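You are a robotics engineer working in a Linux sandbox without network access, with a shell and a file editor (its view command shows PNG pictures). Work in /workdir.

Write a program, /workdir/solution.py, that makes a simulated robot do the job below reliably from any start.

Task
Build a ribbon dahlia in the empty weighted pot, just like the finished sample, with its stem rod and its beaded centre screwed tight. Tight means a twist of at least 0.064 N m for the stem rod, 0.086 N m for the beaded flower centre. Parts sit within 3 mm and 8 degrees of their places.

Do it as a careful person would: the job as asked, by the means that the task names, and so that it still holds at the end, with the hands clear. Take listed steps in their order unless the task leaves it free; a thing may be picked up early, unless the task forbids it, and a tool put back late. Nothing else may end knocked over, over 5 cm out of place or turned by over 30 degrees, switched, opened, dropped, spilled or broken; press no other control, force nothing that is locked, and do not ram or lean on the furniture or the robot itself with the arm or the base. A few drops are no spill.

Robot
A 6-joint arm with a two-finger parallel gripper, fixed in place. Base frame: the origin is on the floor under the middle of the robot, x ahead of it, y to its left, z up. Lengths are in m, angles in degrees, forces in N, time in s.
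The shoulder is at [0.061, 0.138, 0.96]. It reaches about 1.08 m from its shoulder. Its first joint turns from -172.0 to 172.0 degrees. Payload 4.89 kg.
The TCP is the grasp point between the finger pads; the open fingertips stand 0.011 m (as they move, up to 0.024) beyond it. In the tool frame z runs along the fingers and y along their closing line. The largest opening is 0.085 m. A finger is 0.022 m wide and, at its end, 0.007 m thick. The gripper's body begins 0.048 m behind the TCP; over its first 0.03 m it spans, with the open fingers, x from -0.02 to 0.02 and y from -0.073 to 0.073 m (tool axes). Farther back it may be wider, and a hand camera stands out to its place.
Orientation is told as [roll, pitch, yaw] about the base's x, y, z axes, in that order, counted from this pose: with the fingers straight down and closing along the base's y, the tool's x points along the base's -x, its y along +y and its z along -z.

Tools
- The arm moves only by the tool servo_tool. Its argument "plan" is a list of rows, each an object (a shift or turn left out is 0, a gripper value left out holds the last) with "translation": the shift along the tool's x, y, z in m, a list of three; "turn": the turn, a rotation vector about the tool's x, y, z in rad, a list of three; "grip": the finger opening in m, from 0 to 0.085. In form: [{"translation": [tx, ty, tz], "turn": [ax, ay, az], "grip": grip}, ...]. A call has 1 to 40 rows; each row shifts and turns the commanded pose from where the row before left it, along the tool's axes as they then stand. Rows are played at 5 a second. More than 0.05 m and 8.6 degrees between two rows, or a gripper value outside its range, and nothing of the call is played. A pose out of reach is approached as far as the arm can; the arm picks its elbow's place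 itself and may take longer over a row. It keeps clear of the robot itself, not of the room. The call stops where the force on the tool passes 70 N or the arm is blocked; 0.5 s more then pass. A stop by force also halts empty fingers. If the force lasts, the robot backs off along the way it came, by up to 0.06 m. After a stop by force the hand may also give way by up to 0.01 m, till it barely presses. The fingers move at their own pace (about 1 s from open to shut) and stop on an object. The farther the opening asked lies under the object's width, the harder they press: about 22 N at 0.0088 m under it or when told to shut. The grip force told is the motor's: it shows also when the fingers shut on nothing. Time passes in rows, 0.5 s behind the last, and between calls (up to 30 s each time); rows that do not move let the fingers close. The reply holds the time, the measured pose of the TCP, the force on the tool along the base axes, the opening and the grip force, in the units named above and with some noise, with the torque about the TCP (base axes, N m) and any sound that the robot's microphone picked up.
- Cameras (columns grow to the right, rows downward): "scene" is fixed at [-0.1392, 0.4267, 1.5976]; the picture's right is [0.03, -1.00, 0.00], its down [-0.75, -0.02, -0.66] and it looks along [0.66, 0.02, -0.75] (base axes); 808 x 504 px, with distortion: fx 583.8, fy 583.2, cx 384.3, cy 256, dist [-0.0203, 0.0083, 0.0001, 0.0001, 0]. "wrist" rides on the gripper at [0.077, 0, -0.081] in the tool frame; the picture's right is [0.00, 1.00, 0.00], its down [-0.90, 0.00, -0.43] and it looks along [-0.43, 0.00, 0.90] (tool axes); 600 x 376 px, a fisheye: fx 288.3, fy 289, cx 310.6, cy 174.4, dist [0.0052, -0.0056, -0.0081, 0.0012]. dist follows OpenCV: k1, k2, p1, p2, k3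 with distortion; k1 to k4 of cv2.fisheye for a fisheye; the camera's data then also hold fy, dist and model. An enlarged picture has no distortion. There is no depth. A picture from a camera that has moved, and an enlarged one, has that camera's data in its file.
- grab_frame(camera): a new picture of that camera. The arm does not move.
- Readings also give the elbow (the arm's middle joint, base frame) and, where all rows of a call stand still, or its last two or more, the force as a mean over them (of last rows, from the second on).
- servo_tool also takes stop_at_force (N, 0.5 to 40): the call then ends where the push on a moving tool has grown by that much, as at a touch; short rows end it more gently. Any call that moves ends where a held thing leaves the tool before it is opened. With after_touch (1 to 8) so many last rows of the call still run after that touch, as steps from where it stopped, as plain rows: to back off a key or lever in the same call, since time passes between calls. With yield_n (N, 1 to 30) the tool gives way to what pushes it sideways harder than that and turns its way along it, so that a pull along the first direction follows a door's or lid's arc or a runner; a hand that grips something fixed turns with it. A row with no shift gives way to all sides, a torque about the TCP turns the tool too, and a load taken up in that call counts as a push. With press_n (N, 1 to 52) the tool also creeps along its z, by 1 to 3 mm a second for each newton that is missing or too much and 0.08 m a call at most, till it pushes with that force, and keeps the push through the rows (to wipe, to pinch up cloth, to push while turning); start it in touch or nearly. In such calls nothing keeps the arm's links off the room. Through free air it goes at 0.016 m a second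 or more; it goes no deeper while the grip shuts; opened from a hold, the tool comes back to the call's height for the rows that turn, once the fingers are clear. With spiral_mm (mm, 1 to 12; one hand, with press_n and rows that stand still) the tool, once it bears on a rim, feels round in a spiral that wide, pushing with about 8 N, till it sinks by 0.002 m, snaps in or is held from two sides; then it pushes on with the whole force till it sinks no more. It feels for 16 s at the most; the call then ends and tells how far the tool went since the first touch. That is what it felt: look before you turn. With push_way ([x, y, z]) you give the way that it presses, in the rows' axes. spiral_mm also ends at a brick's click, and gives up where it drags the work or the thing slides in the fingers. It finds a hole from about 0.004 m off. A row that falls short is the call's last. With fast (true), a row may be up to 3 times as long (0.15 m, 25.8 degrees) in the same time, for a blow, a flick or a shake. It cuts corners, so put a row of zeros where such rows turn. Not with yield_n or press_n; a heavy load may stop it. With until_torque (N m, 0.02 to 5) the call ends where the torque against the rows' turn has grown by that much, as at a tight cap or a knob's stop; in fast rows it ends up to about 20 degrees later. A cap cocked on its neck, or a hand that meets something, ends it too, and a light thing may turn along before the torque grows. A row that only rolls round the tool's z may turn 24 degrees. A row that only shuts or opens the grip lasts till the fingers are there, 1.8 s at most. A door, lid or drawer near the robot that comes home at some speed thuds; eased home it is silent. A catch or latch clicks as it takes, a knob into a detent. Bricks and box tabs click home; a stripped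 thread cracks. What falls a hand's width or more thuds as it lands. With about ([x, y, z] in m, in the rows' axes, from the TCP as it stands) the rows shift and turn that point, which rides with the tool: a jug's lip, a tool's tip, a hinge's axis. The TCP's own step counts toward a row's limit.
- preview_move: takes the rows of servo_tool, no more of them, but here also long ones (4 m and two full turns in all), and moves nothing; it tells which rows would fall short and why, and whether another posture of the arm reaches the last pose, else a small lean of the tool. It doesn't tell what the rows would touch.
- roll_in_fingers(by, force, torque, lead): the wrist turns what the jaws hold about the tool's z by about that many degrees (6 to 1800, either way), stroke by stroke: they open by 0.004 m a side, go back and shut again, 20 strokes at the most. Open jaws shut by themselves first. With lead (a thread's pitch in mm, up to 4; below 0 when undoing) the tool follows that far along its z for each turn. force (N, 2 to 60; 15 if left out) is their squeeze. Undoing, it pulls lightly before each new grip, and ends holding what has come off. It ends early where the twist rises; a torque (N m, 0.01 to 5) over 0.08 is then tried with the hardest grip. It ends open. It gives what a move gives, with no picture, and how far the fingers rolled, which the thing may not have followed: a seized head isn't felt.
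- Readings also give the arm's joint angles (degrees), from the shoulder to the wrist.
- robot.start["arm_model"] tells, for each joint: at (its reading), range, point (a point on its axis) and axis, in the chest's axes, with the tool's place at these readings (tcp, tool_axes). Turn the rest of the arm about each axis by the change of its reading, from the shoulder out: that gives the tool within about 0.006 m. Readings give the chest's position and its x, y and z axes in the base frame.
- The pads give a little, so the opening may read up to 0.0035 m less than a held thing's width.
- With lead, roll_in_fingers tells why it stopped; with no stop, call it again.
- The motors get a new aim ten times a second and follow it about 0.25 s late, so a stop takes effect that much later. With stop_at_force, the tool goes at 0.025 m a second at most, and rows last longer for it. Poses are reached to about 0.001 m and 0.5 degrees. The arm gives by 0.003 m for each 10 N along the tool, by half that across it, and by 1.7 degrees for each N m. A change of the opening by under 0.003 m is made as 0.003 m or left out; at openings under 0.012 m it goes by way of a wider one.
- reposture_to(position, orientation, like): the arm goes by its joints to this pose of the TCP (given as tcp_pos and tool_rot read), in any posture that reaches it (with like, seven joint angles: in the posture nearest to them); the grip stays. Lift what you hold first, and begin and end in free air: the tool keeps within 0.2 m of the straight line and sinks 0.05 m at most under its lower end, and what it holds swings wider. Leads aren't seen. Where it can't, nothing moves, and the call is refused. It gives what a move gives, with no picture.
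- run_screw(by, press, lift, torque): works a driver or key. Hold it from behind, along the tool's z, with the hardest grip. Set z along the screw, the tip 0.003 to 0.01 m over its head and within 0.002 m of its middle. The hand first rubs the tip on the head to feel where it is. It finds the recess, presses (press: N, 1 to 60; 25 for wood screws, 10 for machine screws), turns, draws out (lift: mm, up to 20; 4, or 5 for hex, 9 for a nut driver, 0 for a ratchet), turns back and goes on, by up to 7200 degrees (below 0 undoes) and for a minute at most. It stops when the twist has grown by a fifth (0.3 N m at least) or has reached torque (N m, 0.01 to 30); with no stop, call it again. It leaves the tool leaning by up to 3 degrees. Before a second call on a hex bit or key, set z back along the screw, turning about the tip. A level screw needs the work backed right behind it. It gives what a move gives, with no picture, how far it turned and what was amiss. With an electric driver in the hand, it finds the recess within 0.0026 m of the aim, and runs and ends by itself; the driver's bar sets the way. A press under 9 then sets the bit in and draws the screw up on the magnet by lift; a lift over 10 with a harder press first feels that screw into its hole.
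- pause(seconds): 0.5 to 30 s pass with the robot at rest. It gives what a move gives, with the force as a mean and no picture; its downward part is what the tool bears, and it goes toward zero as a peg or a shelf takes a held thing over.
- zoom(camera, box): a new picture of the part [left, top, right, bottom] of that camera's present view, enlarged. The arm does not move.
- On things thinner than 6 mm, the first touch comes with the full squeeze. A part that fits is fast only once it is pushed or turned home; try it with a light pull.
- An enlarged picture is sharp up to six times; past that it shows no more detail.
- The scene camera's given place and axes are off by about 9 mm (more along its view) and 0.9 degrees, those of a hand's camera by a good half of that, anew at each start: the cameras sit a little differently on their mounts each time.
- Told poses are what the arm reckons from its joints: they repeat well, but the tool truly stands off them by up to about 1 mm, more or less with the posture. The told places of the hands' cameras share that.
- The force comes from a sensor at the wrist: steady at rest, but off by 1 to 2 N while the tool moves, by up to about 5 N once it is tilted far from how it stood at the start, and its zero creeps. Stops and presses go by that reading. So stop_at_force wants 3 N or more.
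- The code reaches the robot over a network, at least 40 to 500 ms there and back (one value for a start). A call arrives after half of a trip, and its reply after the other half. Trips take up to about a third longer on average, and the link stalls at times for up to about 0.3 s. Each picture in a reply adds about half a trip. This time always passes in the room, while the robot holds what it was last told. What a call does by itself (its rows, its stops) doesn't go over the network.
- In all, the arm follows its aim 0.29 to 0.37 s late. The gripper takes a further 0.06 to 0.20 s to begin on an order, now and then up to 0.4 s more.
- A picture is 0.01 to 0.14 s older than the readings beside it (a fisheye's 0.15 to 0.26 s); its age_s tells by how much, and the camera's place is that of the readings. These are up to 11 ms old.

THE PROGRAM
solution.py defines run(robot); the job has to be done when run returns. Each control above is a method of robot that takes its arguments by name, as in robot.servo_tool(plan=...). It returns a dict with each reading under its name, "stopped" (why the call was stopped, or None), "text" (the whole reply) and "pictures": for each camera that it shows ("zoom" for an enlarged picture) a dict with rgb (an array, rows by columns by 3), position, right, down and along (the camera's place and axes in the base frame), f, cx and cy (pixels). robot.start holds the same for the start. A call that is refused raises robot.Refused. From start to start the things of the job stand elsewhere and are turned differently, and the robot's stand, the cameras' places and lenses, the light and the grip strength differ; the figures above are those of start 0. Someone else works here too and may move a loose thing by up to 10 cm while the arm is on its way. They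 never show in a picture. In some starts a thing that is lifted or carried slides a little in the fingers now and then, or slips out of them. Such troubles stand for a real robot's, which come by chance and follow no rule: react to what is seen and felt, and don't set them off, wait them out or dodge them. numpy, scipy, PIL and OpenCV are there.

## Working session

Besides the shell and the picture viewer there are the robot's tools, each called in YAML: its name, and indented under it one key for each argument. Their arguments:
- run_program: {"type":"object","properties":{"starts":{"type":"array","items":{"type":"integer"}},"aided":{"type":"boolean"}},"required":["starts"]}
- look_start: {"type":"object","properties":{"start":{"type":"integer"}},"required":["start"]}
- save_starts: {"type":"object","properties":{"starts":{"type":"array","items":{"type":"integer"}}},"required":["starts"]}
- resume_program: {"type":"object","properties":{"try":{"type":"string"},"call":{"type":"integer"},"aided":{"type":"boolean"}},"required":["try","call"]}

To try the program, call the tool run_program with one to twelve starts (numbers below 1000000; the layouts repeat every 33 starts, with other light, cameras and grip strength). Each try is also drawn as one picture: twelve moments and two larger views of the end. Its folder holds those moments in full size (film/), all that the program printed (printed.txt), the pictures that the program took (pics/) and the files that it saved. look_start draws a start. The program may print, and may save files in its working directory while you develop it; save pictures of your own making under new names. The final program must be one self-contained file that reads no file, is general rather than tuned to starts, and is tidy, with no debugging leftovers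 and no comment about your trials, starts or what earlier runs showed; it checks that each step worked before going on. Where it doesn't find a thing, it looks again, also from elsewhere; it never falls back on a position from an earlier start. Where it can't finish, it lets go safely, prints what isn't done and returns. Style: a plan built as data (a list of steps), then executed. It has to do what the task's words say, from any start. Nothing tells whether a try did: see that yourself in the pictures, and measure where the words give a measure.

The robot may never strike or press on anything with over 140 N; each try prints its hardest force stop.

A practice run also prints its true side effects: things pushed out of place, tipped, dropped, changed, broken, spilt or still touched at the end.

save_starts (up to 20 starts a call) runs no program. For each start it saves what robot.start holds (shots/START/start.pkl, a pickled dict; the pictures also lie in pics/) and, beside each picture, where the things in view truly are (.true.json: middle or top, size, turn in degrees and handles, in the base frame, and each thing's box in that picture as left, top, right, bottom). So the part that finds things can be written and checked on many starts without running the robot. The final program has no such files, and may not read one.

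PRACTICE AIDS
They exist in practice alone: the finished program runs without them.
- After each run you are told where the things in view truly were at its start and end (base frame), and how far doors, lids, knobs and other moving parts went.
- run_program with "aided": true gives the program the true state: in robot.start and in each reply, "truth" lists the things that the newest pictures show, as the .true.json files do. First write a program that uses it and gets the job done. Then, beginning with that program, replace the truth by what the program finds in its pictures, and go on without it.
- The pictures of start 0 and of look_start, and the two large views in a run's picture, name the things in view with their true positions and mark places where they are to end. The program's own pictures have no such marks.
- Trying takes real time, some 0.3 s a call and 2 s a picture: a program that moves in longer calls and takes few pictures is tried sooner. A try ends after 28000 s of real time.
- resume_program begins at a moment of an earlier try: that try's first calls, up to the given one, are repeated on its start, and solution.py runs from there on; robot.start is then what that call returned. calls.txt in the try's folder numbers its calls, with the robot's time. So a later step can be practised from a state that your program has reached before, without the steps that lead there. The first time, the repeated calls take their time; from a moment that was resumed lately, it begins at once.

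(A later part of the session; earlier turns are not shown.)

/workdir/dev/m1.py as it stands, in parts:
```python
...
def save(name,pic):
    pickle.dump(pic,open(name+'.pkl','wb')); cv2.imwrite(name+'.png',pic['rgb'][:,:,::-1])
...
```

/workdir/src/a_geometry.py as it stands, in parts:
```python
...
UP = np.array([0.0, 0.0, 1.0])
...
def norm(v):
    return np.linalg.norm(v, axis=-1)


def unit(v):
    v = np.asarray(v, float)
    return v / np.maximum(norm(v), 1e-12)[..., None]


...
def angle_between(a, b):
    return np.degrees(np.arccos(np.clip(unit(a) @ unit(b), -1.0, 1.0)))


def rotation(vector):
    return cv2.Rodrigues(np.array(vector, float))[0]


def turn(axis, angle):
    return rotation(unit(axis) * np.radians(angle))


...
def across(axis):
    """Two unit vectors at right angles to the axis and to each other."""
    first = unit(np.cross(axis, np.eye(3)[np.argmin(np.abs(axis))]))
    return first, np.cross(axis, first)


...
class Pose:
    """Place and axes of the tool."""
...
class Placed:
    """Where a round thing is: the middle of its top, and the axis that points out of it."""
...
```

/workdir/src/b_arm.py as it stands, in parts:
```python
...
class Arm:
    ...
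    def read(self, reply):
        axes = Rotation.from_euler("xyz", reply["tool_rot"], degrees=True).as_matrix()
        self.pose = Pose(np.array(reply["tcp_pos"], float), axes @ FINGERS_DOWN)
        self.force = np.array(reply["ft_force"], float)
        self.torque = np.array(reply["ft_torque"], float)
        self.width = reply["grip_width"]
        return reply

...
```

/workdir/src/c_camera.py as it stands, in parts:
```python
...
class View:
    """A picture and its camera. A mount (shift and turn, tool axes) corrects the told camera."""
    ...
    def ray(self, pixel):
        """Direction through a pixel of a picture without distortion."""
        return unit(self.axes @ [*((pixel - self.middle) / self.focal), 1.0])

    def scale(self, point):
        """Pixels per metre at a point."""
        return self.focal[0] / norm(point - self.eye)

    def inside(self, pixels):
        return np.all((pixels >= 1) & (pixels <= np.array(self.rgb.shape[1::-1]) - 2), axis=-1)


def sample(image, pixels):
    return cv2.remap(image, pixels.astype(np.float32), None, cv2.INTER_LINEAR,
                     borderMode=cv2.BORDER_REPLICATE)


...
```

run_program:
  starts: [0,5,8,18,22,27,31,32]
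  aided: true

```text
start 0: the program ran to its end; ended at 120 s after 94 calls; force stops 0; side effects: none; picture: runs/016_start0/film.png
truly, at the start (base frame, m): weighted pot middle [0.598, 0.478, 0.786], turned -46.0 degrees; stem sleeve middle [0.611, 0.31, 0.789], turned -38.0 degrees; leaf collar middle [0.714, 0.215, 0.785], turned -38.0 degrees; stem sleeve middle [0.651, 0.279, 0.789], turned -38.0 degrees; leaf collar middle [0.791, 0.215, 0.785], turned -38.0 degrees; calyx middle [0.42, 0.52, 0.785], turned -47.0 degrees; largest petal ring middle [0.282, 0.732, 0.785], turned -124.0 degrees; large petal ring middle [0.473, 0.6, 0.787], turned -47.0 degrees; medium petal ring middle [0.691, 0.369, 0.789], turned -38.0 degrees; small petal ring middle [0.79, 0.303, 0.79], turned -38.0 degrees; smallest petal ring middle [0.334, 0.548, 0.779], turned 51.0 degrees; stem rod middle [0.879, 0.246, 0.862], turned -38.0 degrees; beaded flower centre middle [0.801, 0.148, 0.792], turned -38.0 degrees; stem parts board middle [0.744, 0.276, 0.769], turned -38.0 degrees
truly, at the end (base frame, m): weighted pot middle [0.598, 0.478, 0.786], turned -46.0 degrees; leaf collar middle [0.791, 0.215, 0.785], turned -38.0 degrees; calyx middle [0.42, 0.52, 0.785], turned -47.0 degrees; largest petal ring middle [0.282, 0.732, 0.785], turned -124.0 degrees; large petal ring middle [0.473, 0.6, 0.787], turned -47.0 degrees; small petal ring middle [0.79, 0.303, 0.79], turned -38.0 degrees; smallest petal ring middle [0.334, 0.548, 0.779], turned 51.0 degrees; stem rod middle [0.879, 0.246, 0.862], turned -38.0 degrees; petal board middle [0.391, 0.644, 0.769], turned -47.0 degrees; flower heart middle [0.386, 0.852, 0.766], turned 38.0 degrees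; flower heart middle [0.437, 0.858, 0.766], turned 45.0 degrees; ribbon offcut middle [0.4, 0.958, 0.761], its own corners [[0.391, 0.973, 0.762], [0.388, 0.958, 0.762], [0.411, 0.947, 0.761], [0.412, 0.953, 0.761]], 100% lying open; glued petal middle [0.346, 0.999, 0.954], its own corners [[0.337, 1.004, 0.948], [0.339, 0.989, 0.963], [0.356, 0.992, 0.963], [0.353, 1.008, 0.95]], 84% lying open; glued petal middle [0.318, 1.009, 0.954], its own corners [[0.318, 1.02, 0.949], [0.306, 1.01, 0.963], [0.316, 0.997, 0.962], [0.329, 1.007, 0.949]], 82% lying open; glued petal middle [0.326, 1.012, 0.965], its own corners [[0.322, 1.021, 0.958], [0.318, 1.016, 0.977], [0.329, 1.004, 0.977], [0.334, 1.009, 0.958]], 44% lying open; finished flower middle [0.343, 1.029, 0.868], turned -45.0 degrees
done 119.9

start 5: the program ran to its end; ended at 148 s after 94 calls; force stops 0; side effects: none; picture: runs/016_start5/film.png
truly, at the start (base frame, m): weighted pot middle [0.662, 0.663, 0.786], turned -50.0 degrees; stem sleeve middle [0.663, 0.47, 0.789], turned -43.0 degrees; leaf collar middle [0.759, 0.367, 0.785], turned -43.0 degrees; stem sleeve middle [0.7, 0.436, 0.789], turned -43.0 degrees; leaf collar middle [0.836, 0.361, 0.785], turned -43.0 degrees; calyx middle [0.493, 0.639, 0.785], turned 45.0 degrees; largest petal ring middle [0.359, 0.914, 0.785], turned 21.0 degrees; large petal ring middle [0.556, 0.758, 0.787], turned 29.0 degrees; medium petal ring middle [0.747, 0.522, 0.789], turned -43.0 degrees; small petal ring middle [0.841, 0.449, 0.79], turned -43.0 degrees; smallest petal ring middle [0.4, 0.69, 0.789], turned 150.0 degrees; stem rod middle [0.925, 0.385, 0.862], turned -43.0 degrees; beaded flower centre middle [0.841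, 0.293, 0.792], turned -43.0 degrees
truly, at the end (base frame, m): weighted pot middle [0.662, 0.663, 0.786], turned -50.0 degrees; stem sleeve middle [0.663, 0.47, 0.789], turned -43.0 degrees; leaf collar middle [0.759, 0.367, 0.785], turned -43.0 degrees; stem sleeve middle [0.7, 0.436, 0.789], turned -43.0 degrees; leaf collar middle [0.836, 0.361, 0.785], turned -43.0 degrees; calyx middle [0.493, 0.639, 0.785], turned 45.0 degrees; largest petal ring middle [0.359, 0.914, 0.785], turned 21.0 degrees; large petal ring middle [0.556, 0.758, 0.787], turned 29.0 degrees; medium petal ring middle [0.747, 0.522, 0.789], turned -43.0 degrees; small petal ring middle [0.841, 0.449, 0.79], turned -43.0 degrees; stem rod middle [0.925, 0.385, 0.862], turned -43.0 degrees; beaded flower centre middle [0.841, 0.293, 0.792], turned -43.0 degrees; petal board middle [0.438, 0.785, 0.769], turned -45.0 degrees; flower heart middle [0.422, 1.029, 0.766], turned 38.0 degrees; flower heart middle [0.472, 1.035, 0.766], turned 45.0 degrees; ribbon offcut middle [0.436, 1.135, 0.761], its own corners [[0.426, 1.15, 0.762], [0.423, 1.135, 0.762], [0.446, 1.124, 0.761], [0.447, 1.13, 0.761]], 100% lying open
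done 147.8

start 8: the program ran to its end; ended at 119 s after 94 calls; force stops 0; side effects: none; picture: runs/016_start8/film.png
truly, at the start (base frame, m): weighted pot middle [0.578, 0.644, 0.786], turned -53.0 degrees; stem sleeve middle [0.621, 0.49, 0.789], turned -47.0 degrees; leaf collar middle [0.708, 0.38, 0.785], turned -47.0 degrees; stem sleeve middle [0.655, 0.454, 0.789], turned -47.0 degrees; leaf collar middle [0.784, 0.369, 0.785], turned -47.0 degrees; calyx middle [0.413, 0.604, 0.77], turned -103.0 degrees; largest petal ring middle [0.357, 0.864, 0.785], turned 37.0 degrees; large petal ring middle [0.442, 0.735, 0.787], turned -49.0 degrees; medium petal ring middle [0.709, 0.536, 0.789], turned -47.0 degrees; small petal ring middle [0.797, 0.455, 0.79], turned -47.0 degrees; smallest petal ring middle [0.296, 0.695, 0.78], turned -29.0 degrees; stem rod middle [0.875, 0.385, 0.862], turned -47.0 degrees; beaded flower centre middle [0.784, 0.3, 0.792], turned -47.0 degrees
truly, at the end (base frame, m): weighted pot middle [0.578, 0.644, 0.786], turned -53.0 degrees; stem sleeve middle [0.621, 0.49, 0.789], turned -47.0 degrees; leaf collar middle [0.708, 0.38, 0.785], turned -47.0 degrees; stem sleeve middle [0.655, 0.454, 0.789], turned -47.0 degrees; leaf collar middle [0.784, 0.369, 0.785], turned -47.0 degrees; calyx middle [0.413, 0.604, 0.77], turned -103.0 degrees; largest petal ring middle [0.357, 0.864, 0.785], turned 37.0 degrees; large petal ring middle [0.442, 0.735, 0.787], turned -49.0 degrees; medium petal ring middle [0.709, 0.536, 0.789], turned -47.0 degrees; small petal ring middle [0.797, 0.455, 0.79], turned -47.0 degrees; smallest petal ring middle [0.296, 0.695, 0.78], turned -29.0 degrees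; stem rod middle [0.875, 0.385, 0.862], turned -47.0 degrees; beaded flower centre middle [0.784, 0.3, 0.792], turned -47.0 degrees; petal board middle [0.362, 0.781, 0.769], turned -49.0 degrees; flower heart middle [0.351, 1.029, 0.766], turned 38.0 degrees; flower heart middle [0.402, 1.035, 0.766], turned 45.0 degrees
done 118.7

start 18: the program ran to its end; ended at 115 s after 94 calls; force stops 0; side effects: none; picture: runs/016_start18/film.png
truly, at the start (base frame, m): weighted pot middle [0.543, 0.683, 0.786], turned -62.0 degrees; stem sleeve middle [0.565, 0.519, 0.789], turned -43.0 degrees; leaf collar middle [0.659, 0.415, 0.785], turned -43.0 degrees; stem sleeve middle [0.601, 0.484, 0.789], turned -43.0 degrees; leaf collar middle [0.736, 0.408, 0.785], turned -43.0 degrees; calyx middle [0.239, 0.732, 0.767], turned -16.0 degrees; largest petal ring middle [0.297, 0.918, 0.785], turned 147.0 degrees; large petal ring middle [0.39, 0.79, 0.787], turned -47.0 degrees; medium petal ring middle [0.649, 0.57, 0.789], turned -43.0 degrees; small petal ring middle [0.742, 0.495, 0.79], turned -43.0 degrees; smallest petal ring middle [0.188, 0.802, 0.777], turned -66.0 degrees; stem rod middle [0.825, 0.43, 0.862], turned -43.0 degrees; beaded flower centre middle [0.74, 0.34, 0.792], turned -43.0 degrees; stem parts board middle [0.693, 0.473, 0.769], turned -43.0 degrees
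truly, at the end (base frame, m): weighted pot middle [0.543, 0.683, 0.786], turned -62.0 degrees; stem sleeve middle [0.565, 0.519, 0.789], turned -43.0 degrees; leaf collar middle [0.659, 0.415, 0.785], turned -43.0 degrees; stem sleeve middle [0.601, 0.484, 0.789], turned -43.0 degrees; leaf collar middle [0.736, 0.408, 0.785], turned -43.0 degrees; calyx middle [0.239, 0.732, 0.767], turned -16.0 degrees; largest petal ring middle [0.297, 0.918, 0.785], turned 147.0 degrees; large petal ring middle [0.337, 0.8, 0.787], turned -48.0 degrees; medium petal ring middle [0.649, 0.57, 0.789], turned -43.0 degrees; small petal ring middle [0.742, 0.495, 0.79], turned -43.0 degrees; smallest petal ring middle [0.188, 0.802, 0.777], turned -66.0 degrees; stem rod middle [0.825, 0.43, 0.862], turned -43.0 degrees; beaded flower centre middle [0.74, 0.34, 0.792], turned -43.0 degrees; petal board middle [0.308, 0.834, 0.769], turned -47.0 degrees; flower heart middle [0.316, 1.064, 0.766], turned 38.0 degrees; flower heart middle [0.366, 1.07, 0.766], turned 45.0 degrees
done 114.7

start 22: the program ran to its end; ended at 144 s after 94 calls; force stops 0; side effects: none; picture: runs/016_start22/film.png
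truly, at the start (base frame, m): weighted pot middle [0.612, 0.698, 0.786], turned -36.0 degrees; stem sleeve middle [0.625, 0.533, 0.789], turned -43.0 degrees; leaf collar middle [0.719, 0.428, 0.785], turned -43.0 degrees; stem sleeve middle [0.661, 0.498, 0.789], turned -43.0 degrees; leaf collar middle [0.796, 0.422, 0.785], turned -43.0 degrees; calyx middle [0.358, 0.712, 0.785], turned -2.0 degrees; largest petal ring middle [0.243, 0.868, 0.785], turned -47.0 degrees; large petal ring middle [0.443, 0.791, 0.787], turned -46.0 degrees; medium petal ring middle [0.709, 0.583, 0.789], turned -43.0 degrees; small petal ring middle [0.802, 0.509, 0.79], turned -43.0 degrees; smallest petal ring middle [0.362, 0.908, 0.789], turned 33.0 degrees; stem rod middle [0.886, 0.444, 0.862], turned -43.0 degrees; beaded flower centre middle [0.8, 0.353, 0.792], turned -43.0 degrees
truly, at the end (base frame, m): weighted pot middle [0.612, 0.698, 0.786], turned -36.0 degrees; stem sleeve middle [0.625, 0.533, 0.789], turned -43.0 degrees; leaf collar middle [0.719, 0.428, 0.785], turned -43.0 degrees; stem sleeve middle [0.661, 0.498, 0.789], turned -43.0 degrees; leaf collar middle [0.796, 0.422, 0.785], turned -43.0 degrees; calyx middle [0.358, 0.712, 0.785], turned -2.0 degrees; largest petal ring middle [0.243, 0.868, 0.785], turned -47.0 degrees; large petal ring middle [0.443, 0.791, 0.787], turned -46.0 degrees; medium petal ring middle [0.709, 0.583, 0.789], turned -43.0 degrees; small petal ring middle [0.802, 0.509, 0.79], turned -43.0 degrees; smallest petal ring middle [0.362, 0.908, 0.789], turned 33.0 degrees; stem rod middle [0.886, 0.444, 0.862], turned -43.0 degrees; beaded flower centre middle [0.8, 0.353, 0.792], turned -43.0 degrees; petal board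 middle [0.36, 0.833, 0.769], turned -46.0 degrees; flower heart middle [0.387, 1.064, 0.766], turned 38.0 degrees; flower heart middle [0.437, 1.07, 0.766], turned 45.0 degrees
done 143.9

start 27: the program ran to its end; ended at 166 s after 94 calls; force stops 0; side effects: none; picture: runs/016_start27/film.png
truly, at the start (base frame, m): weighted pot middle [0.585, 0.579, 0.786], turned -67.0 degrees; stem sleeve middle [0.595, 0.409, 0.789], turned -42.0 degrees; leaf collar middle [0.692, 0.307, 0.785], turned -42.0 degrees; stem sleeve middle [0.632, 0.376, 0.789], turned -42.0 degrees; leaf collar middle [0.768, 0.302, 0.785], turned -42.0 degrees; calyx middle [0.379, 0.664, 0.785], turned -71.0 degrees; largest petal ring middle [0.235, 0.809, 0.783], turned -23.0 degrees; large petal ring middle [0.487, 0.691, 0.787], turned -47.0 degrees; medium petal ring middle [0.679, 0.462, 0.789], turned -42.0 degrees; small petal ring middle [0.773, 0.39, 0.79], turned -42.0 degrees; smallest petal ring middle [0.307, 0.624, 0.775], turned 51.0 degrees; stem rod middle [0.858, 0.327, 0.862], turned -42.0 degrees; beaded flower centre middle [0.774, 0.234, 0.792], turned -42.0 degrees; stem parts board middle [0.725, 0.366, 0.769], turned -42.0 degrees
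truly, at the end (base frame, m): weighted pot middle [0.585, 0.579, 0.786], turned -67.0 degrees; stem sleeve middle [0.595, 0.409, 0.789], turned -42.0 degrees; leaf collar middle [0.692, 0.307, 0.785], turned -42.0 degrees; stem sleeve middle [0.632, 0.376, 0.789], turned -42.0 degrees; leaf collar middle [0.768, 0.302, 0.785], turned -42.0 degrees; calyx middle [0.379, 0.664, 0.785], turned -71.0 degrees; largest petal ring middle [0.235, 0.809, 0.783], turned -23.0 degrees; large petal ring middle [0.487, 0.691, 0.787], turned -47.0 degrees; medium petal ring middle [0.679, 0.462, 0.789], turned -42.0 degrees; small petal ring middle [0.773, 0.39, 0.79], turned -42.0 degrees; smallest petal ring middle [0.307, 0.624, 0.775], turned 51.0 degrees; stem rod middle [0.858, 0.327, 0.862], turned -42.0 degrees; beaded flower centre middle [0.774, 0.234, 0.792], turned -42.0 degrees; petal board middle [0.372, 0.717, 0.769], turned -49.0 degrees; flower heart middle [0.351, 0.958, 0.766], turned 38.0 degrees; flower heart middle [0.401, 0.964, 0.766], turned 45.0 degrees
done 165.4

start 31: the program ran to its end; ended at 130 s after 94 calls; force stops 0; side effects: none; picture: runs/016_start31/film.png
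truly, at the start (base frame, m): weighted pot middle [0.542, 0.566, 0.786], turned -42.0 degrees; stem sleeve middle [0.588, 0.396, 0.789], turned -39.0 degrees; leaf collar middle [0.69, 0.3, 0.785], turned -39.0 degrees; stem sleeve middle [0.627, 0.364, 0.789], turned -39.0 degrees; leaf collar middle [0.767, 0.3, 0.785], turned -39.0 degrees; calyx middle [0.33, 0.586, 0.769], turned 45.0 degrees; largest petal ring middle [0.217, 0.808, 0.785], turned -43.0 degrees; large petal ring middle [0.432, 0.712, 0.787], turned 126.0 degrees; medium petal ring middle [0.668, 0.453, 0.789], turned -39.0 degrees; small petal ring middle [0.766, 0.387, 0.79], turned -39.0 degrees; smallest petal ring middle [0.307, 0.69, 0.789], turned -45.0 degrees; stem rod middle [0.855, 0.329, 0.862], turned -39.0 degrees; beaded flower centre middle [0.777, 0.232, 0.792], turned -39.0 degrees; stem parts board middle [0.72, 0.36, 0.769], turned -39.0 degrees
truly, at the end (base frame, m): weighted pot middle [0.542, 0.566, 0.786], turned -42.0 degrees; stem sleeve middle [0.588, 0.396, 0.789], turned -39.0 degrees; leaf collar middle [0.69, 0.3, 0.785], turned -39.0 degrees; stem sleeve middle [0.627, 0.364, 0.789], turned -39.0 degrees; leaf collar middle [0.767, 0.3, 0.785], turned -39.0 degrees; calyx middle [0.33, 0.586, 0.769], turned 45.0 degrees; largest petal ring middle [0.217, 0.808, 0.785], turned -43.0 degrees; large petal ring middle [0.432, 0.712, 0.787], turned 126.0 degrees; medium petal ring middle [0.668, 0.453, 0.789], turned -39.0 degrees; small petal ring middle [0.766, 0.387, 0.79], turned -39.0 degrees; smallest petal ring middle [0.307, 0.69, 0.789], turned -45.0 degrees; stem rod middle [0.855, 0.329, 0.862], turned -39.0 degrees; beaded flower centre middle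 [0.777, 0.232, 0.792], turned -39.0 degrees; petal board middle [0.344, 0.735, 0.769], turned -45.0 degrees; flower heart middle [0.351, 0.958, 0.766], turned 38.0 degrees; flower heart middle [0.401, 0.964, 0.766], turned 45.0 degrees
done 130.0

start 32: the program ran to its end; ended at 137 s after 94 calls; force stops 0; side effects: none; picture: runs/016_start32/film.png
truly, at the start (base frame, m): weighted pot middle [0.5, 0.637, 0.786], turned -49.0 degrees; stem sleeve middle [0.465, 0.456, 0.789], turned -46.0 degrees; leaf collar middle [0.554, 0.347, 0.785], turned -46.0 degrees; stem sleeve middle [0.5, 0.42, 0.789], turned -46.0 degrees; leaf collar middle [0.631, 0.337, 0.785], turned -46.0 degrees; calyx middle [0.302, 0.638, 0.785], turned 94.0 degrees; largest petal ring middle [0.167, 0.881, 0.785], turned -135.0 degrees; large petal ring middle [0.325, 0.758, 0.787], turned -41.0 degrees; medium petal ring middle [0.552, 0.503, 0.789], turned -46.0 degrees; small petal ring middle [0.641, 0.424, 0.79], turned -46.0 degrees; smallest petal ring middle [0.212, 0.71, 0.789], turned -140.0 degrees; stem rod middle [0.721, 0.355, 0.862], turned -46.0 degrees; beaded flower centre middle [0.631, 0.269, 0.792], turned -46.0 degrees; stem parts board middle [0.592, 0.404, 0.769], turned -46.0 degrees
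truly, at the end (base frame, m): weighted pot middle [0.5, 0.637, 0.786], turned -49.0 degrees; stem sleeve middle [0.465, 0.456, 0.789], turned -46.0 degrees; leaf collar middle [0.554, 0.347, 0.785], turned -46.0 degrees; stem sleeve middle [0.5, 0.42, 0.789], turned -46.0 degrees; leaf collar middle [0.631, 0.337, 0.785], turned -46.0 degrees; calyx middle [0.302, 0.638, 0.785], turned 94.0 degrees; largest petal ring middle [0.167, 0.881, 0.785], turned -135.0 degrees; large petal ring middle [0.325, 0.758, 0.787], turned -41.0 degrees; medium petal ring middle [0.552, 0.503, 0.789], turned -46.0 degrees; small petal ring middle [0.641, 0.424, 0.79], turned -46.0 degrees; smallest petal ring middle [0.212, 0.71, 0.789], turned -140.0 degrees; stem rod middle [0.721, 0.355, 0.862], turned -46.0 degrees; beaded flower centre middle [0.631, 0.269, 0.792], turned -46.0 degrees; petal board middle [0.239, 0.792, 0.769], turned -41.0 degrees; flower heart middle [0.245, 0.993, 0.766], turned 38.0 degrees; flower heart middle [0.296, 0.999, 0.766], turned 45.0 degrees
done 137.2
```

```bash
cd /workdir; cat > dev/data.py <<'E'
import pickle,numpy as np,glob,os,sys
def load_src(*names):
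    g={'__name__':'__main__'}
    src=''.join(open(f).read() for f in sorted(glob.glob('/workdir/src/*.py')) if not names or os.path.basename(f)[0] in names)
    open('/tmp/cat_src.py','w').write(src)
    exec(compile(src,'/tmp/cat_src.py','exec'),g); return g
RUNS={17:'015_start17',**{s:f'016_start{s}' for s in (0,5,8,18,22,27,31,32)}}
def data(s): return pickle.load(open(f'/workdir/runs/{RUNS[s]}/data.pkl','rb'))
def sheet(imgs,out,cols,size,labels=None):
    from PIL import Image,ImageDraw
    h=int(size*max(i.shape[0]/i.shape[1] for i in imgs)); rows=(len(imgs)+cols-1)//cols
    im=Image.new('RGB',(cols*size,rows*h))
    for i,a in enumerate(imgs):
        a=Image.fromarray(np.ascontiguousarray(a)); a=a.resize((size,int(a.size[1]*size/a.size[0])),Image.LANCZOS)
        if labels: ImageDraw.Draw(a).text((3,3),str(labels[i]),fill=(255,255,0))
        im.paste(a,((i%cols)*size,(i//cols)*h))
    im.save(out)
E
cd dev; python - <<'E'
from data import *
im=[];lb=[]
for s in RUNS:
    for tag,p,_,_ in data(s)[0]:
        if tag=='sample': im.append(p['rgb'][::-1,::-1]); lb.append(s)
sheet(im,'../view/a.png',4,450,lb)
S=data(18)[0]
sheet([p['rgb'] for tag,p,_,_ in S if tag[0]=='near' or tag in('wide','potwide')],'../view/b.png',5,380,[tag[1] if tag[0]=='near' else tag for tag,p,_,_ in S if tag[0]=='near' or tag in('wide','potwide')])
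E
```

```text
(no output)
```

View /workdir/view/a.png

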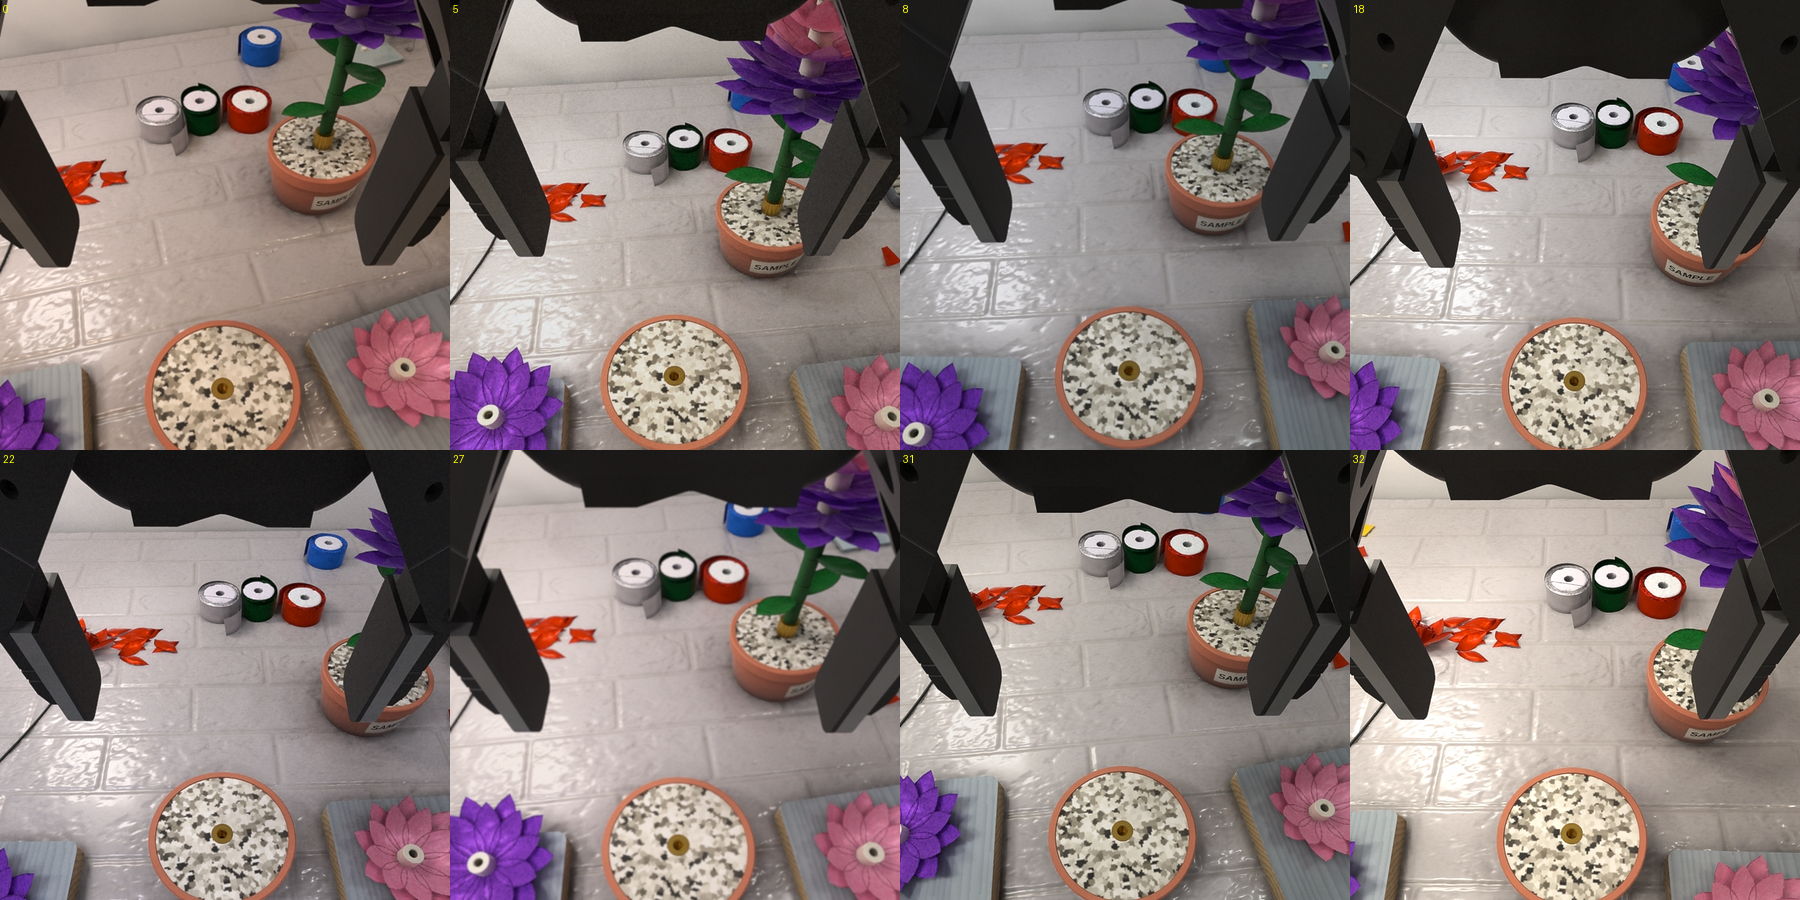

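View /workdir/view/b.png

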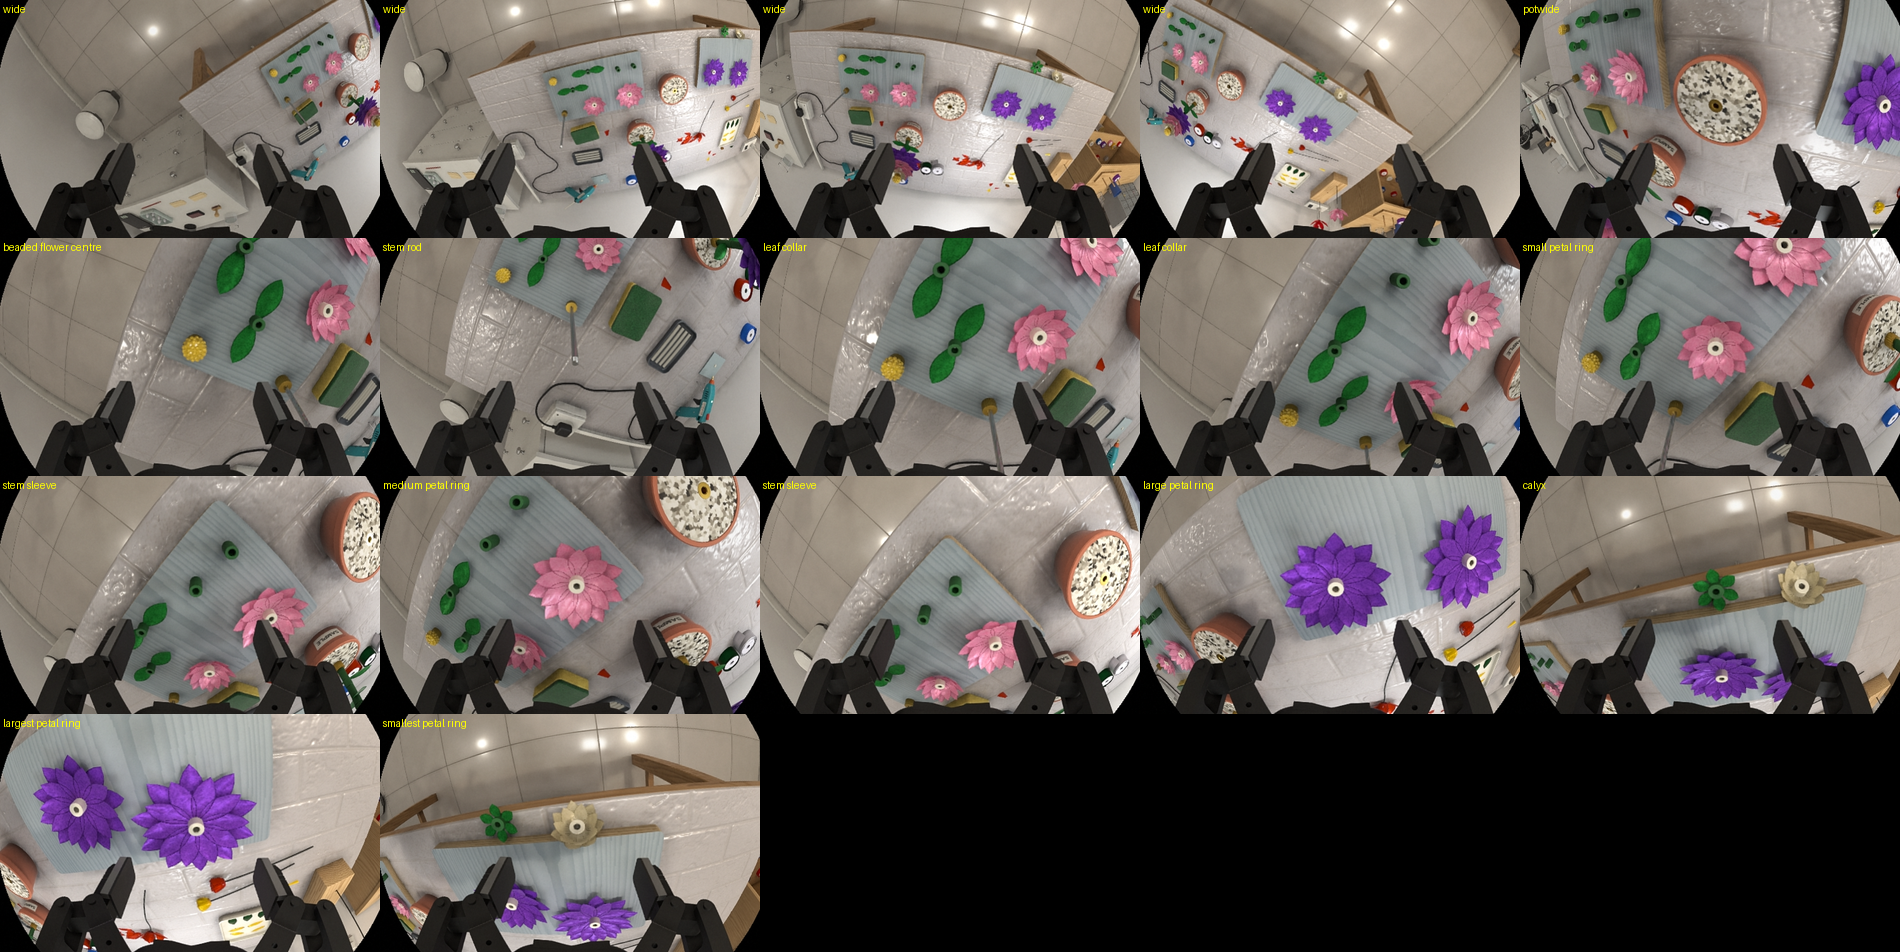

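```bash
cd /workdir; cat > src/d_outline.py <<'E'

# --------------------------------------------------------------------------- outlines

@dataclass(frozen=True)
class Shape:
    """The edges that a round thing shows. Depths count down from its top."""
    rims: tuple = ()        # whole circles: radius, depth
    arcs: tuple = ()        # circles that show only toward the eye: radius, depth
    sides: tuple = ()       # cylinders: radius, depth from, depth to
    balls: tuple = ()       # radius, depth
    grain: float = 0.0004   # the finest detail that is matched


def outline(shape, placed, eye):
    """Points on the visible edges, as offsets from the top, and the edges' directions."""
    axis, sight = placed.axis, eye - placed.top
    aside = sight - (sight @ axis) * axis
    near = unit(aside + 1e-9 * across(axis)[0])
    left = np.cross(axis, near)
    offsets, directions = [], []

    def circle(middle, radius, first, second, half_turn):
        count = int(np.clip(radius * half_turn / shape.grain * 0.8, 8, 60))
        angle = half_turn * (2 * (np.arange(count)[:, None] + 0.5) / count - 1)
        offsets.append(middle + radius * (np.cos(angle) * first + np.sin(angle) * second))
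        directions.append(np.cos(angle) * second - np.sin(angle) * first)

    for radius, depth in shape.rims:
        circle(-depth * axis, radius, near, left, np.pi)
    for radius, depth in shape.arcs:
        circle(-depth * axis, radius, near, left, np.radians(65))
    for radius, start, end in shape.sides:
        seen = (end - start) * norm(aside) / norm(sight)
        count = int(min(30, 0.4 * seen / shape.grain))
        lead = min(0.9, radius / max(norm(aside), 1e-9))
        for side in (-1, 1):
            edge = radius * (lead * near + side * np.sqrt(1 - lead ** 2) * left)
            offsets.append(edge - np.linspace(start, end, count)[:, None] * axis)
            directions.append(np.tile(axis, (count, 1)))
    for radius, depth in shape.balls:
        line_of_sight = unit(sight + depth * axis)
        circle(-depth * axis, radius, np.cross(line_of_sight, left), left, np.radians(140))
    return np.vstack(offsets), np.vstack(directions)


def drawn(shape, placed, view):
    """The outline in a picture: offsets from the top, pixels and the edges' normals."""
    offsets, directions = outline(shape, placed, view.eye)
    pixels = view.pixels(placed.top + offsets)
    along = unit(view.pixels(placed.top + offsets + 1e-5 * directions) - pixels)
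    return offsets, pixels, along[:, ::-1] * [1, -1]


def doubled(normals):
    """Directions with their angle doubled, so that opposite ones are alike."""
    x, y = normals[..., 0], normals[..., 1]
    return np.stack([x * x - y * y, 2 * x * y], axis=-1)


class EdgeMap:
    """The edges of an enlarged picture, at the grain of a shape that stands at a point."""

    def __init__(self, view, shape, point):
        self.view, self.shape = view, shape
        self.grain = max(1.0, shape.grain * view.scale(point))
        tones = np.sqrt(view.rgb.astype(np.float32) / 255)
        self.smooth = cv2.GaussianBlur(tones, (0, 0), max(0.8, 0.35 * self.grain))
        small = cv2.resize(self.smooth, None, fx=1 / self.grain, fy=1 / self.grain,
                           interpolation=cv2.INTER_AREA)
        slope = np.stack([cv2.Sobel(small, cv2.CV_32F, *order) / 8 for order in ((1, 0), (0, 1))], -1)
        power = (slope ** 2).sum(axis=(2, 3))
        faint = 3 * np.quantile(power, 0.3) + 4e-5
        self.field = (doubled(slope).sum(axis=2) / (power + faint)[..., None]).astype(np.float32)

    def shrunk(self, pixels):
        return (pixels + 0.5) / self.grain - 0.5

    def support(self, placed):
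        """How well the picture's edges run along the outline, from 0 to 1."""
        _, pixels, normals = drawn(self.shape, placed, self.view)
        found = sample(self.field, self.shrunk(pixels)[None])[0]
        return float(np.mean((found * doubled(normals)).sum(axis=1) * self.view.inside(pixels)))

    def matches(self, guess, reach):
        """The best few shifts of a guess across the picture, as support and ray to the top."""
        _, pixels, normals = drawn(self.shape, guess, self.view)
        top = self.view.pixels(guess.top)
        spots = np.rint((pixels - top) / self.grain).astype(int)
        low = spots.min(axis=0)
        stencil = np.zeros((*(spots.max(axis=0) - low + 1)[::-1], 2), np.float32)
        np.add.at(stencil, tuple((spots - low).T[::-1]), doubled(normals) / len(spots))
        span = int(np.ceil(reach * self.view.scale(guess.top) / self.grain))
        middle = np.rint(self.shrunk(top))
        corner = middle + low - span
        window = cv2.warpAffine(self.field, np.array([[1, 0, -corner[0]], [0, 1, -corner[1]]]),
                                (stencil.shape[1] + 2 * span, stencil.shape[0] + 2 * span))
        scores = cv2.matchTemplate(window, stencil, cv2.TM_CCORR)
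        found = []
        for _ in range(3):
            _, score, _, spot = cv2.minMaxLoc(scores)
            cv2.circle(scores, spot, 5, -1.0, -1)
            found.append((score, self.view.ray((middle + spot - span + 0.5) * self.grain - 0.5)))
        return found

    def edges_near(self, placed, reach):
        """For outline points: their offsets, the nearest edge pixels, normals and weights."""
        offsets, pixels, normals = drawn(self.shape, placed, self.view)
        steps = np.linspace(-reach, reach, 25) * self.grain
        spots = pixels[:, None] + steps[:, None] * normals[:, None]
        half = 0.25 * self.grain * normals[:, None]
        strength = norm(sample(self.smooth, spots + half) - sample(self.smooth, spots - half))
        peaks = (strength[:, 1:-1] >= strength[:, :-2]) & (strength[:, 1:-1] > strength[:, 2:])
        nearness = np.exp(-1.5 * (steps[1:-1] / steps[-1]) ** 2)
        best = np.argmax(np.sqrt(strength[:, 1:-1]) * peaks * nearness, axis=1)
        rows = np.arange(len(pixels))
        before, at, after = (strength[rows, best + k] for k in range(3))
        fine = 0.5 * (after - before) / np.maximum(2 * at - before - after, 1e-6)
        shift = steps[best + 1] + np.clip(fine, -0.5, 0.5) * (steps[1] - steps[0])
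        edges = pixels + shift[:, None] * normals
        weights = peaks[rows, best] * self.view.inside(edges) * at / (at + 0.01)
        return offsets, edges, normals, weights


def meeting_point(eyes, rays):
    """The point nearest to some rays, and by how much the farthest one misses it."""
    planes = [np.eye(3) - np.outer(ray, ray) for ray in rays]
    point = np.linalg.solve(sum(planes), sum(plane @ eye for plane, eye in zip(planes, eyes)))
    return point, max(norm(plane @ (point - eye)) for plane, eye in zip(planes, eyes))


def fitted(maps, placed, belief):
    """Draws an outline onto the edges of the pictures. belief gives misfits to what is known."""
    for reach in (2.5, 1.8, 1.2, 1.0):
        found = [edge_map.edges_near(placed, reach) for edge_map in maps]
        sideways = np.array(across(placed.axis))

        def moved(x):
            spin = rotation(x[3:] @ sideways)
            return Placed(placed.top + x[:3], spin @ placed.axis), spin

        def misfits(x):
            trial, spin = moved(x)
            parts = [belief(trial)]
            for edge_map, (offsets, edges, normals, weights) in zip(maps, found):
                gap = ((edge_map.view.pixels(trial.top + offsets @ spin.T) - edges) * normals).sum(axis=1)
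                gap = gap / (0.2 * reach * edge_map.grain)
                parts.append(weights * np.sign(gap) * np.sqrt(np.log1p(gap ** 2)))
            return np.concatenate(parts)

        placed = moved(least_squares(misfits, np.zeros(5), x_scale=[1e-3] * 3 + [0.05] * 2,
                                     max_nfev=12).x)[0]
    return placed


def near_to(guess, shift, angle):
    """A belief that a thing lies within about a shift and an angle of a guess."""
    return lambda placed: np.concatenate([(placed.top - guess.top) / shift,
                                          (placed.axis - guess.axis) / np.radians(angle)])


def locate(views, shape, guesses, reach, belief=None):
    """Finds a shape within reach of one of some guesses; returns its place and its support."""
    maps = [EdgeMap(view, shape, guesses[0].top) for view in views]
    eyes = [view.eye for view in views]
    trials = []
    for guess in guesses:
        for found in product(*(edge_map.matches(guess, reach) for edge_map in maps)):
            scores, rays = zip(*found)
            if len(views) == 1:
                top, miss = eyes[0] + rays[0] * norm(guess.top - eyes[0]), 0.0
            else:
                top, miss = meeting_point(eyes, rays)
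            if miss < 0.002 and norm(top - guess.top) < 2 * reach + 0.01:
                trials.append((np.mean(scores), Placed(top, guess.axis)))
    results, tried = [(guesses[0], 0.0)], []
    for _, trial in sorted(trials, key=lambda entry: -entry[0]):
        if len(tried) < 4 and all(norm(trial.top - other.top) > 0.002
                                  or angle_between(trial.axis, other.axis) > 15 for other in tried):
            tried.append(trial)
            placed = fitted(maps, trial, belief or near_to(trial, 0.01, 15))
            results.append((placed, float(np.mean([edge_map.support(placed) for edge_map in maps]))))
    return max(results, key=lambda entry: entry[1])


def axes_round(axis, spread, step):
    """Directions about a step apart, within an angle of an axis, the nearest first."""
    first = across(axis)[0]
    axes = [axis]
    for tilt in np.arange(step, spread + 1e-6, step):
        count = int(np.ceil(360 * np.sin(np.radians(tilt)) / step))
        axes += [turn(axis, 360 * k / count) @ turn(first, tilt) @ axis for k in range(count)]
    return axes


def measured_mount(sightings, start):
    """The camera's mount and a point's place, from pictures and the point's pixel in each."""
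    def misfits(x):
        gaps = [x[3:6] / 0.02, x[6:] / 0.03]
        for view, pixel in sightings:
            corrected = View(view.picture, view.tool, x[3:])
            gaps.append((corrected.pixels(x[:3]) - pixel) / (0.0003 * corrected.scale(x[:3])))
        return np.concatenate(gaps)

    fit = least_squares(misfits, np.concatenate([start, np.zeros(6)]), x_scale=0.001, loss="soft_l1")
    return fit.x[3:], fit.x[:3], 0.0003 * float(np.sqrt(np.mean(fit.fun[6:] ** 2)))

E
cd dev; cat > t_cal.py <<'E'
from data import *
import time
globals().update(load_src())
INSERT=Shape(rims=((0.008,0),(0.004,0)))
def draw(v,shape,pl,rad=0.014,size=300):
    c=v.pixels(pl.top); h=rad*v.scale(pl.top); k=size/(2*h)
    M=np.array([[k,0,size/2-k*c[0]],[0,k,size/2-k*c[1]]]); im=cv2.warpAffine(v.rgb,M,(size,size),flags=cv2.INTER_CUBIC)
    for p in drawn(shape,pl,v)[1]:
        q=M@[*p,1]; cv2.circle(im,(int(q[0]*16),int(q[1]*16)),12,(0,255,255),-1,cv2.LINE_AA,4)
    return im
def calib(s,show=None):
    S,things,_=data(s); pot=np.array([t for t in things if t['name']=='weighted pot'][0]['centre'])+0.026*UP
    sg=[];q=[]
    for tag,p,tp,tR in S:
        if tag!='calib': continue
        v=View(p,Pose(tp,tR),np.zeros(6)); g=Placed(pot,UP)
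        pl,su=locate([v],INSERT,[g],0.02,near_to(g,0.02,0.5)); sg.append((v,v.pixels(pl.top))); q.append(round(su,2))
        if show is not None: show.append(draw(v,INSERT,pl))
    m,P,r=measured_mount(sg,pot)
    if show is not None: print(s,np.round(m[:3]*1e3,1),np.round(np.degrees(m[3:]),2),np.round((P-pot)*1e3,1),round(r*1e3,3),q)
    return m,P
if __name__=='__main__':
    im=[];M={}
    for s in RUNS: t=time.time(); M[s]=calib(s,im)
    print(time.time()-t); pickle.dump(M,open('mounts.pkl','wb'))
    sheet(im[:27],'../view/a.png',9,210)
E
python t_cal.py
```

```text
17 [-9.8 -1.4  0.2] [ 0.49 -0.5   0.06] [-0.9 -0.6  0.5] 0.113 [0.95, 0.89, 0.89, 0.87, 0.96, 0.95, 0.87, 0.94, 0.89]
0 [-6.9 -3.4  9.9] [-0.61 -0.1  -0.11] [-1.5 -0.1  0.1] 0.093 [0.93, 0.89, 0.89, 0.91, 0.96, 0.95, 0.85, 0.93, 0.89]
5 [ 3.2 -0.1  1.5] [-0.24  0.01  0.05] [1.2 0.9 0.3] 0.113 [0.9, 0.88, 0.9, 0.86, 0.95, 0.85, 0.83, 0.91, 0.89]
8 [4.7 3.9 5.6] [-0.34  0.47  0.02] [-0.9 -0.3  0.2] 0.081 [0.92, 0.88, 0.87, 0.82, 0.95, 0.94, 0.8, 0.91, 0.84]
18 [ 4.1  1.9 -3.8] [ 0.25 -0.61 -0.52] [1.  0.3 0.1] 0.158 [0.91, 0.87, 0.88, 0.84, 0.95, 0.91, 0.8, 0.92, 0.87]
22 [-0.  -0.3 -1.9] [ 0.21 -0.   -0.2 ] [ 0.4 -0.  -0.1] 0.133 [0.91, 0.88, 0.88, 0.85, 0.96, 0.92, 0.81, 0.91, 0.85]
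27 [-7.8  2.2  5.1] [-0.11 -0.62 -0.28] [-1.3  0.   0.2] 0.098 [0.91, 0.89, 0.9, 0.9, 0.94, 0.94, 0.84, 0.95, 0.9]
31 [ 0.9  0.7 -0.9] [0.11 0.14 0.22] [-1.   1.   0.4] 0.095 [0.93, 0.88, 0.9, 0.9, 0.96, 0.93, 0.83, 0.93, 0.89]
32 [-2.8 -3.5  2.9] [-0.01  0.11 -0.06] [-0.1 -0.5 -0. ] 0.097 [0.95, 0.89, 0.9, 0.9, 0.96, 0.87, 0.82, 0.9, 0.87]
0.8346056938171387
```

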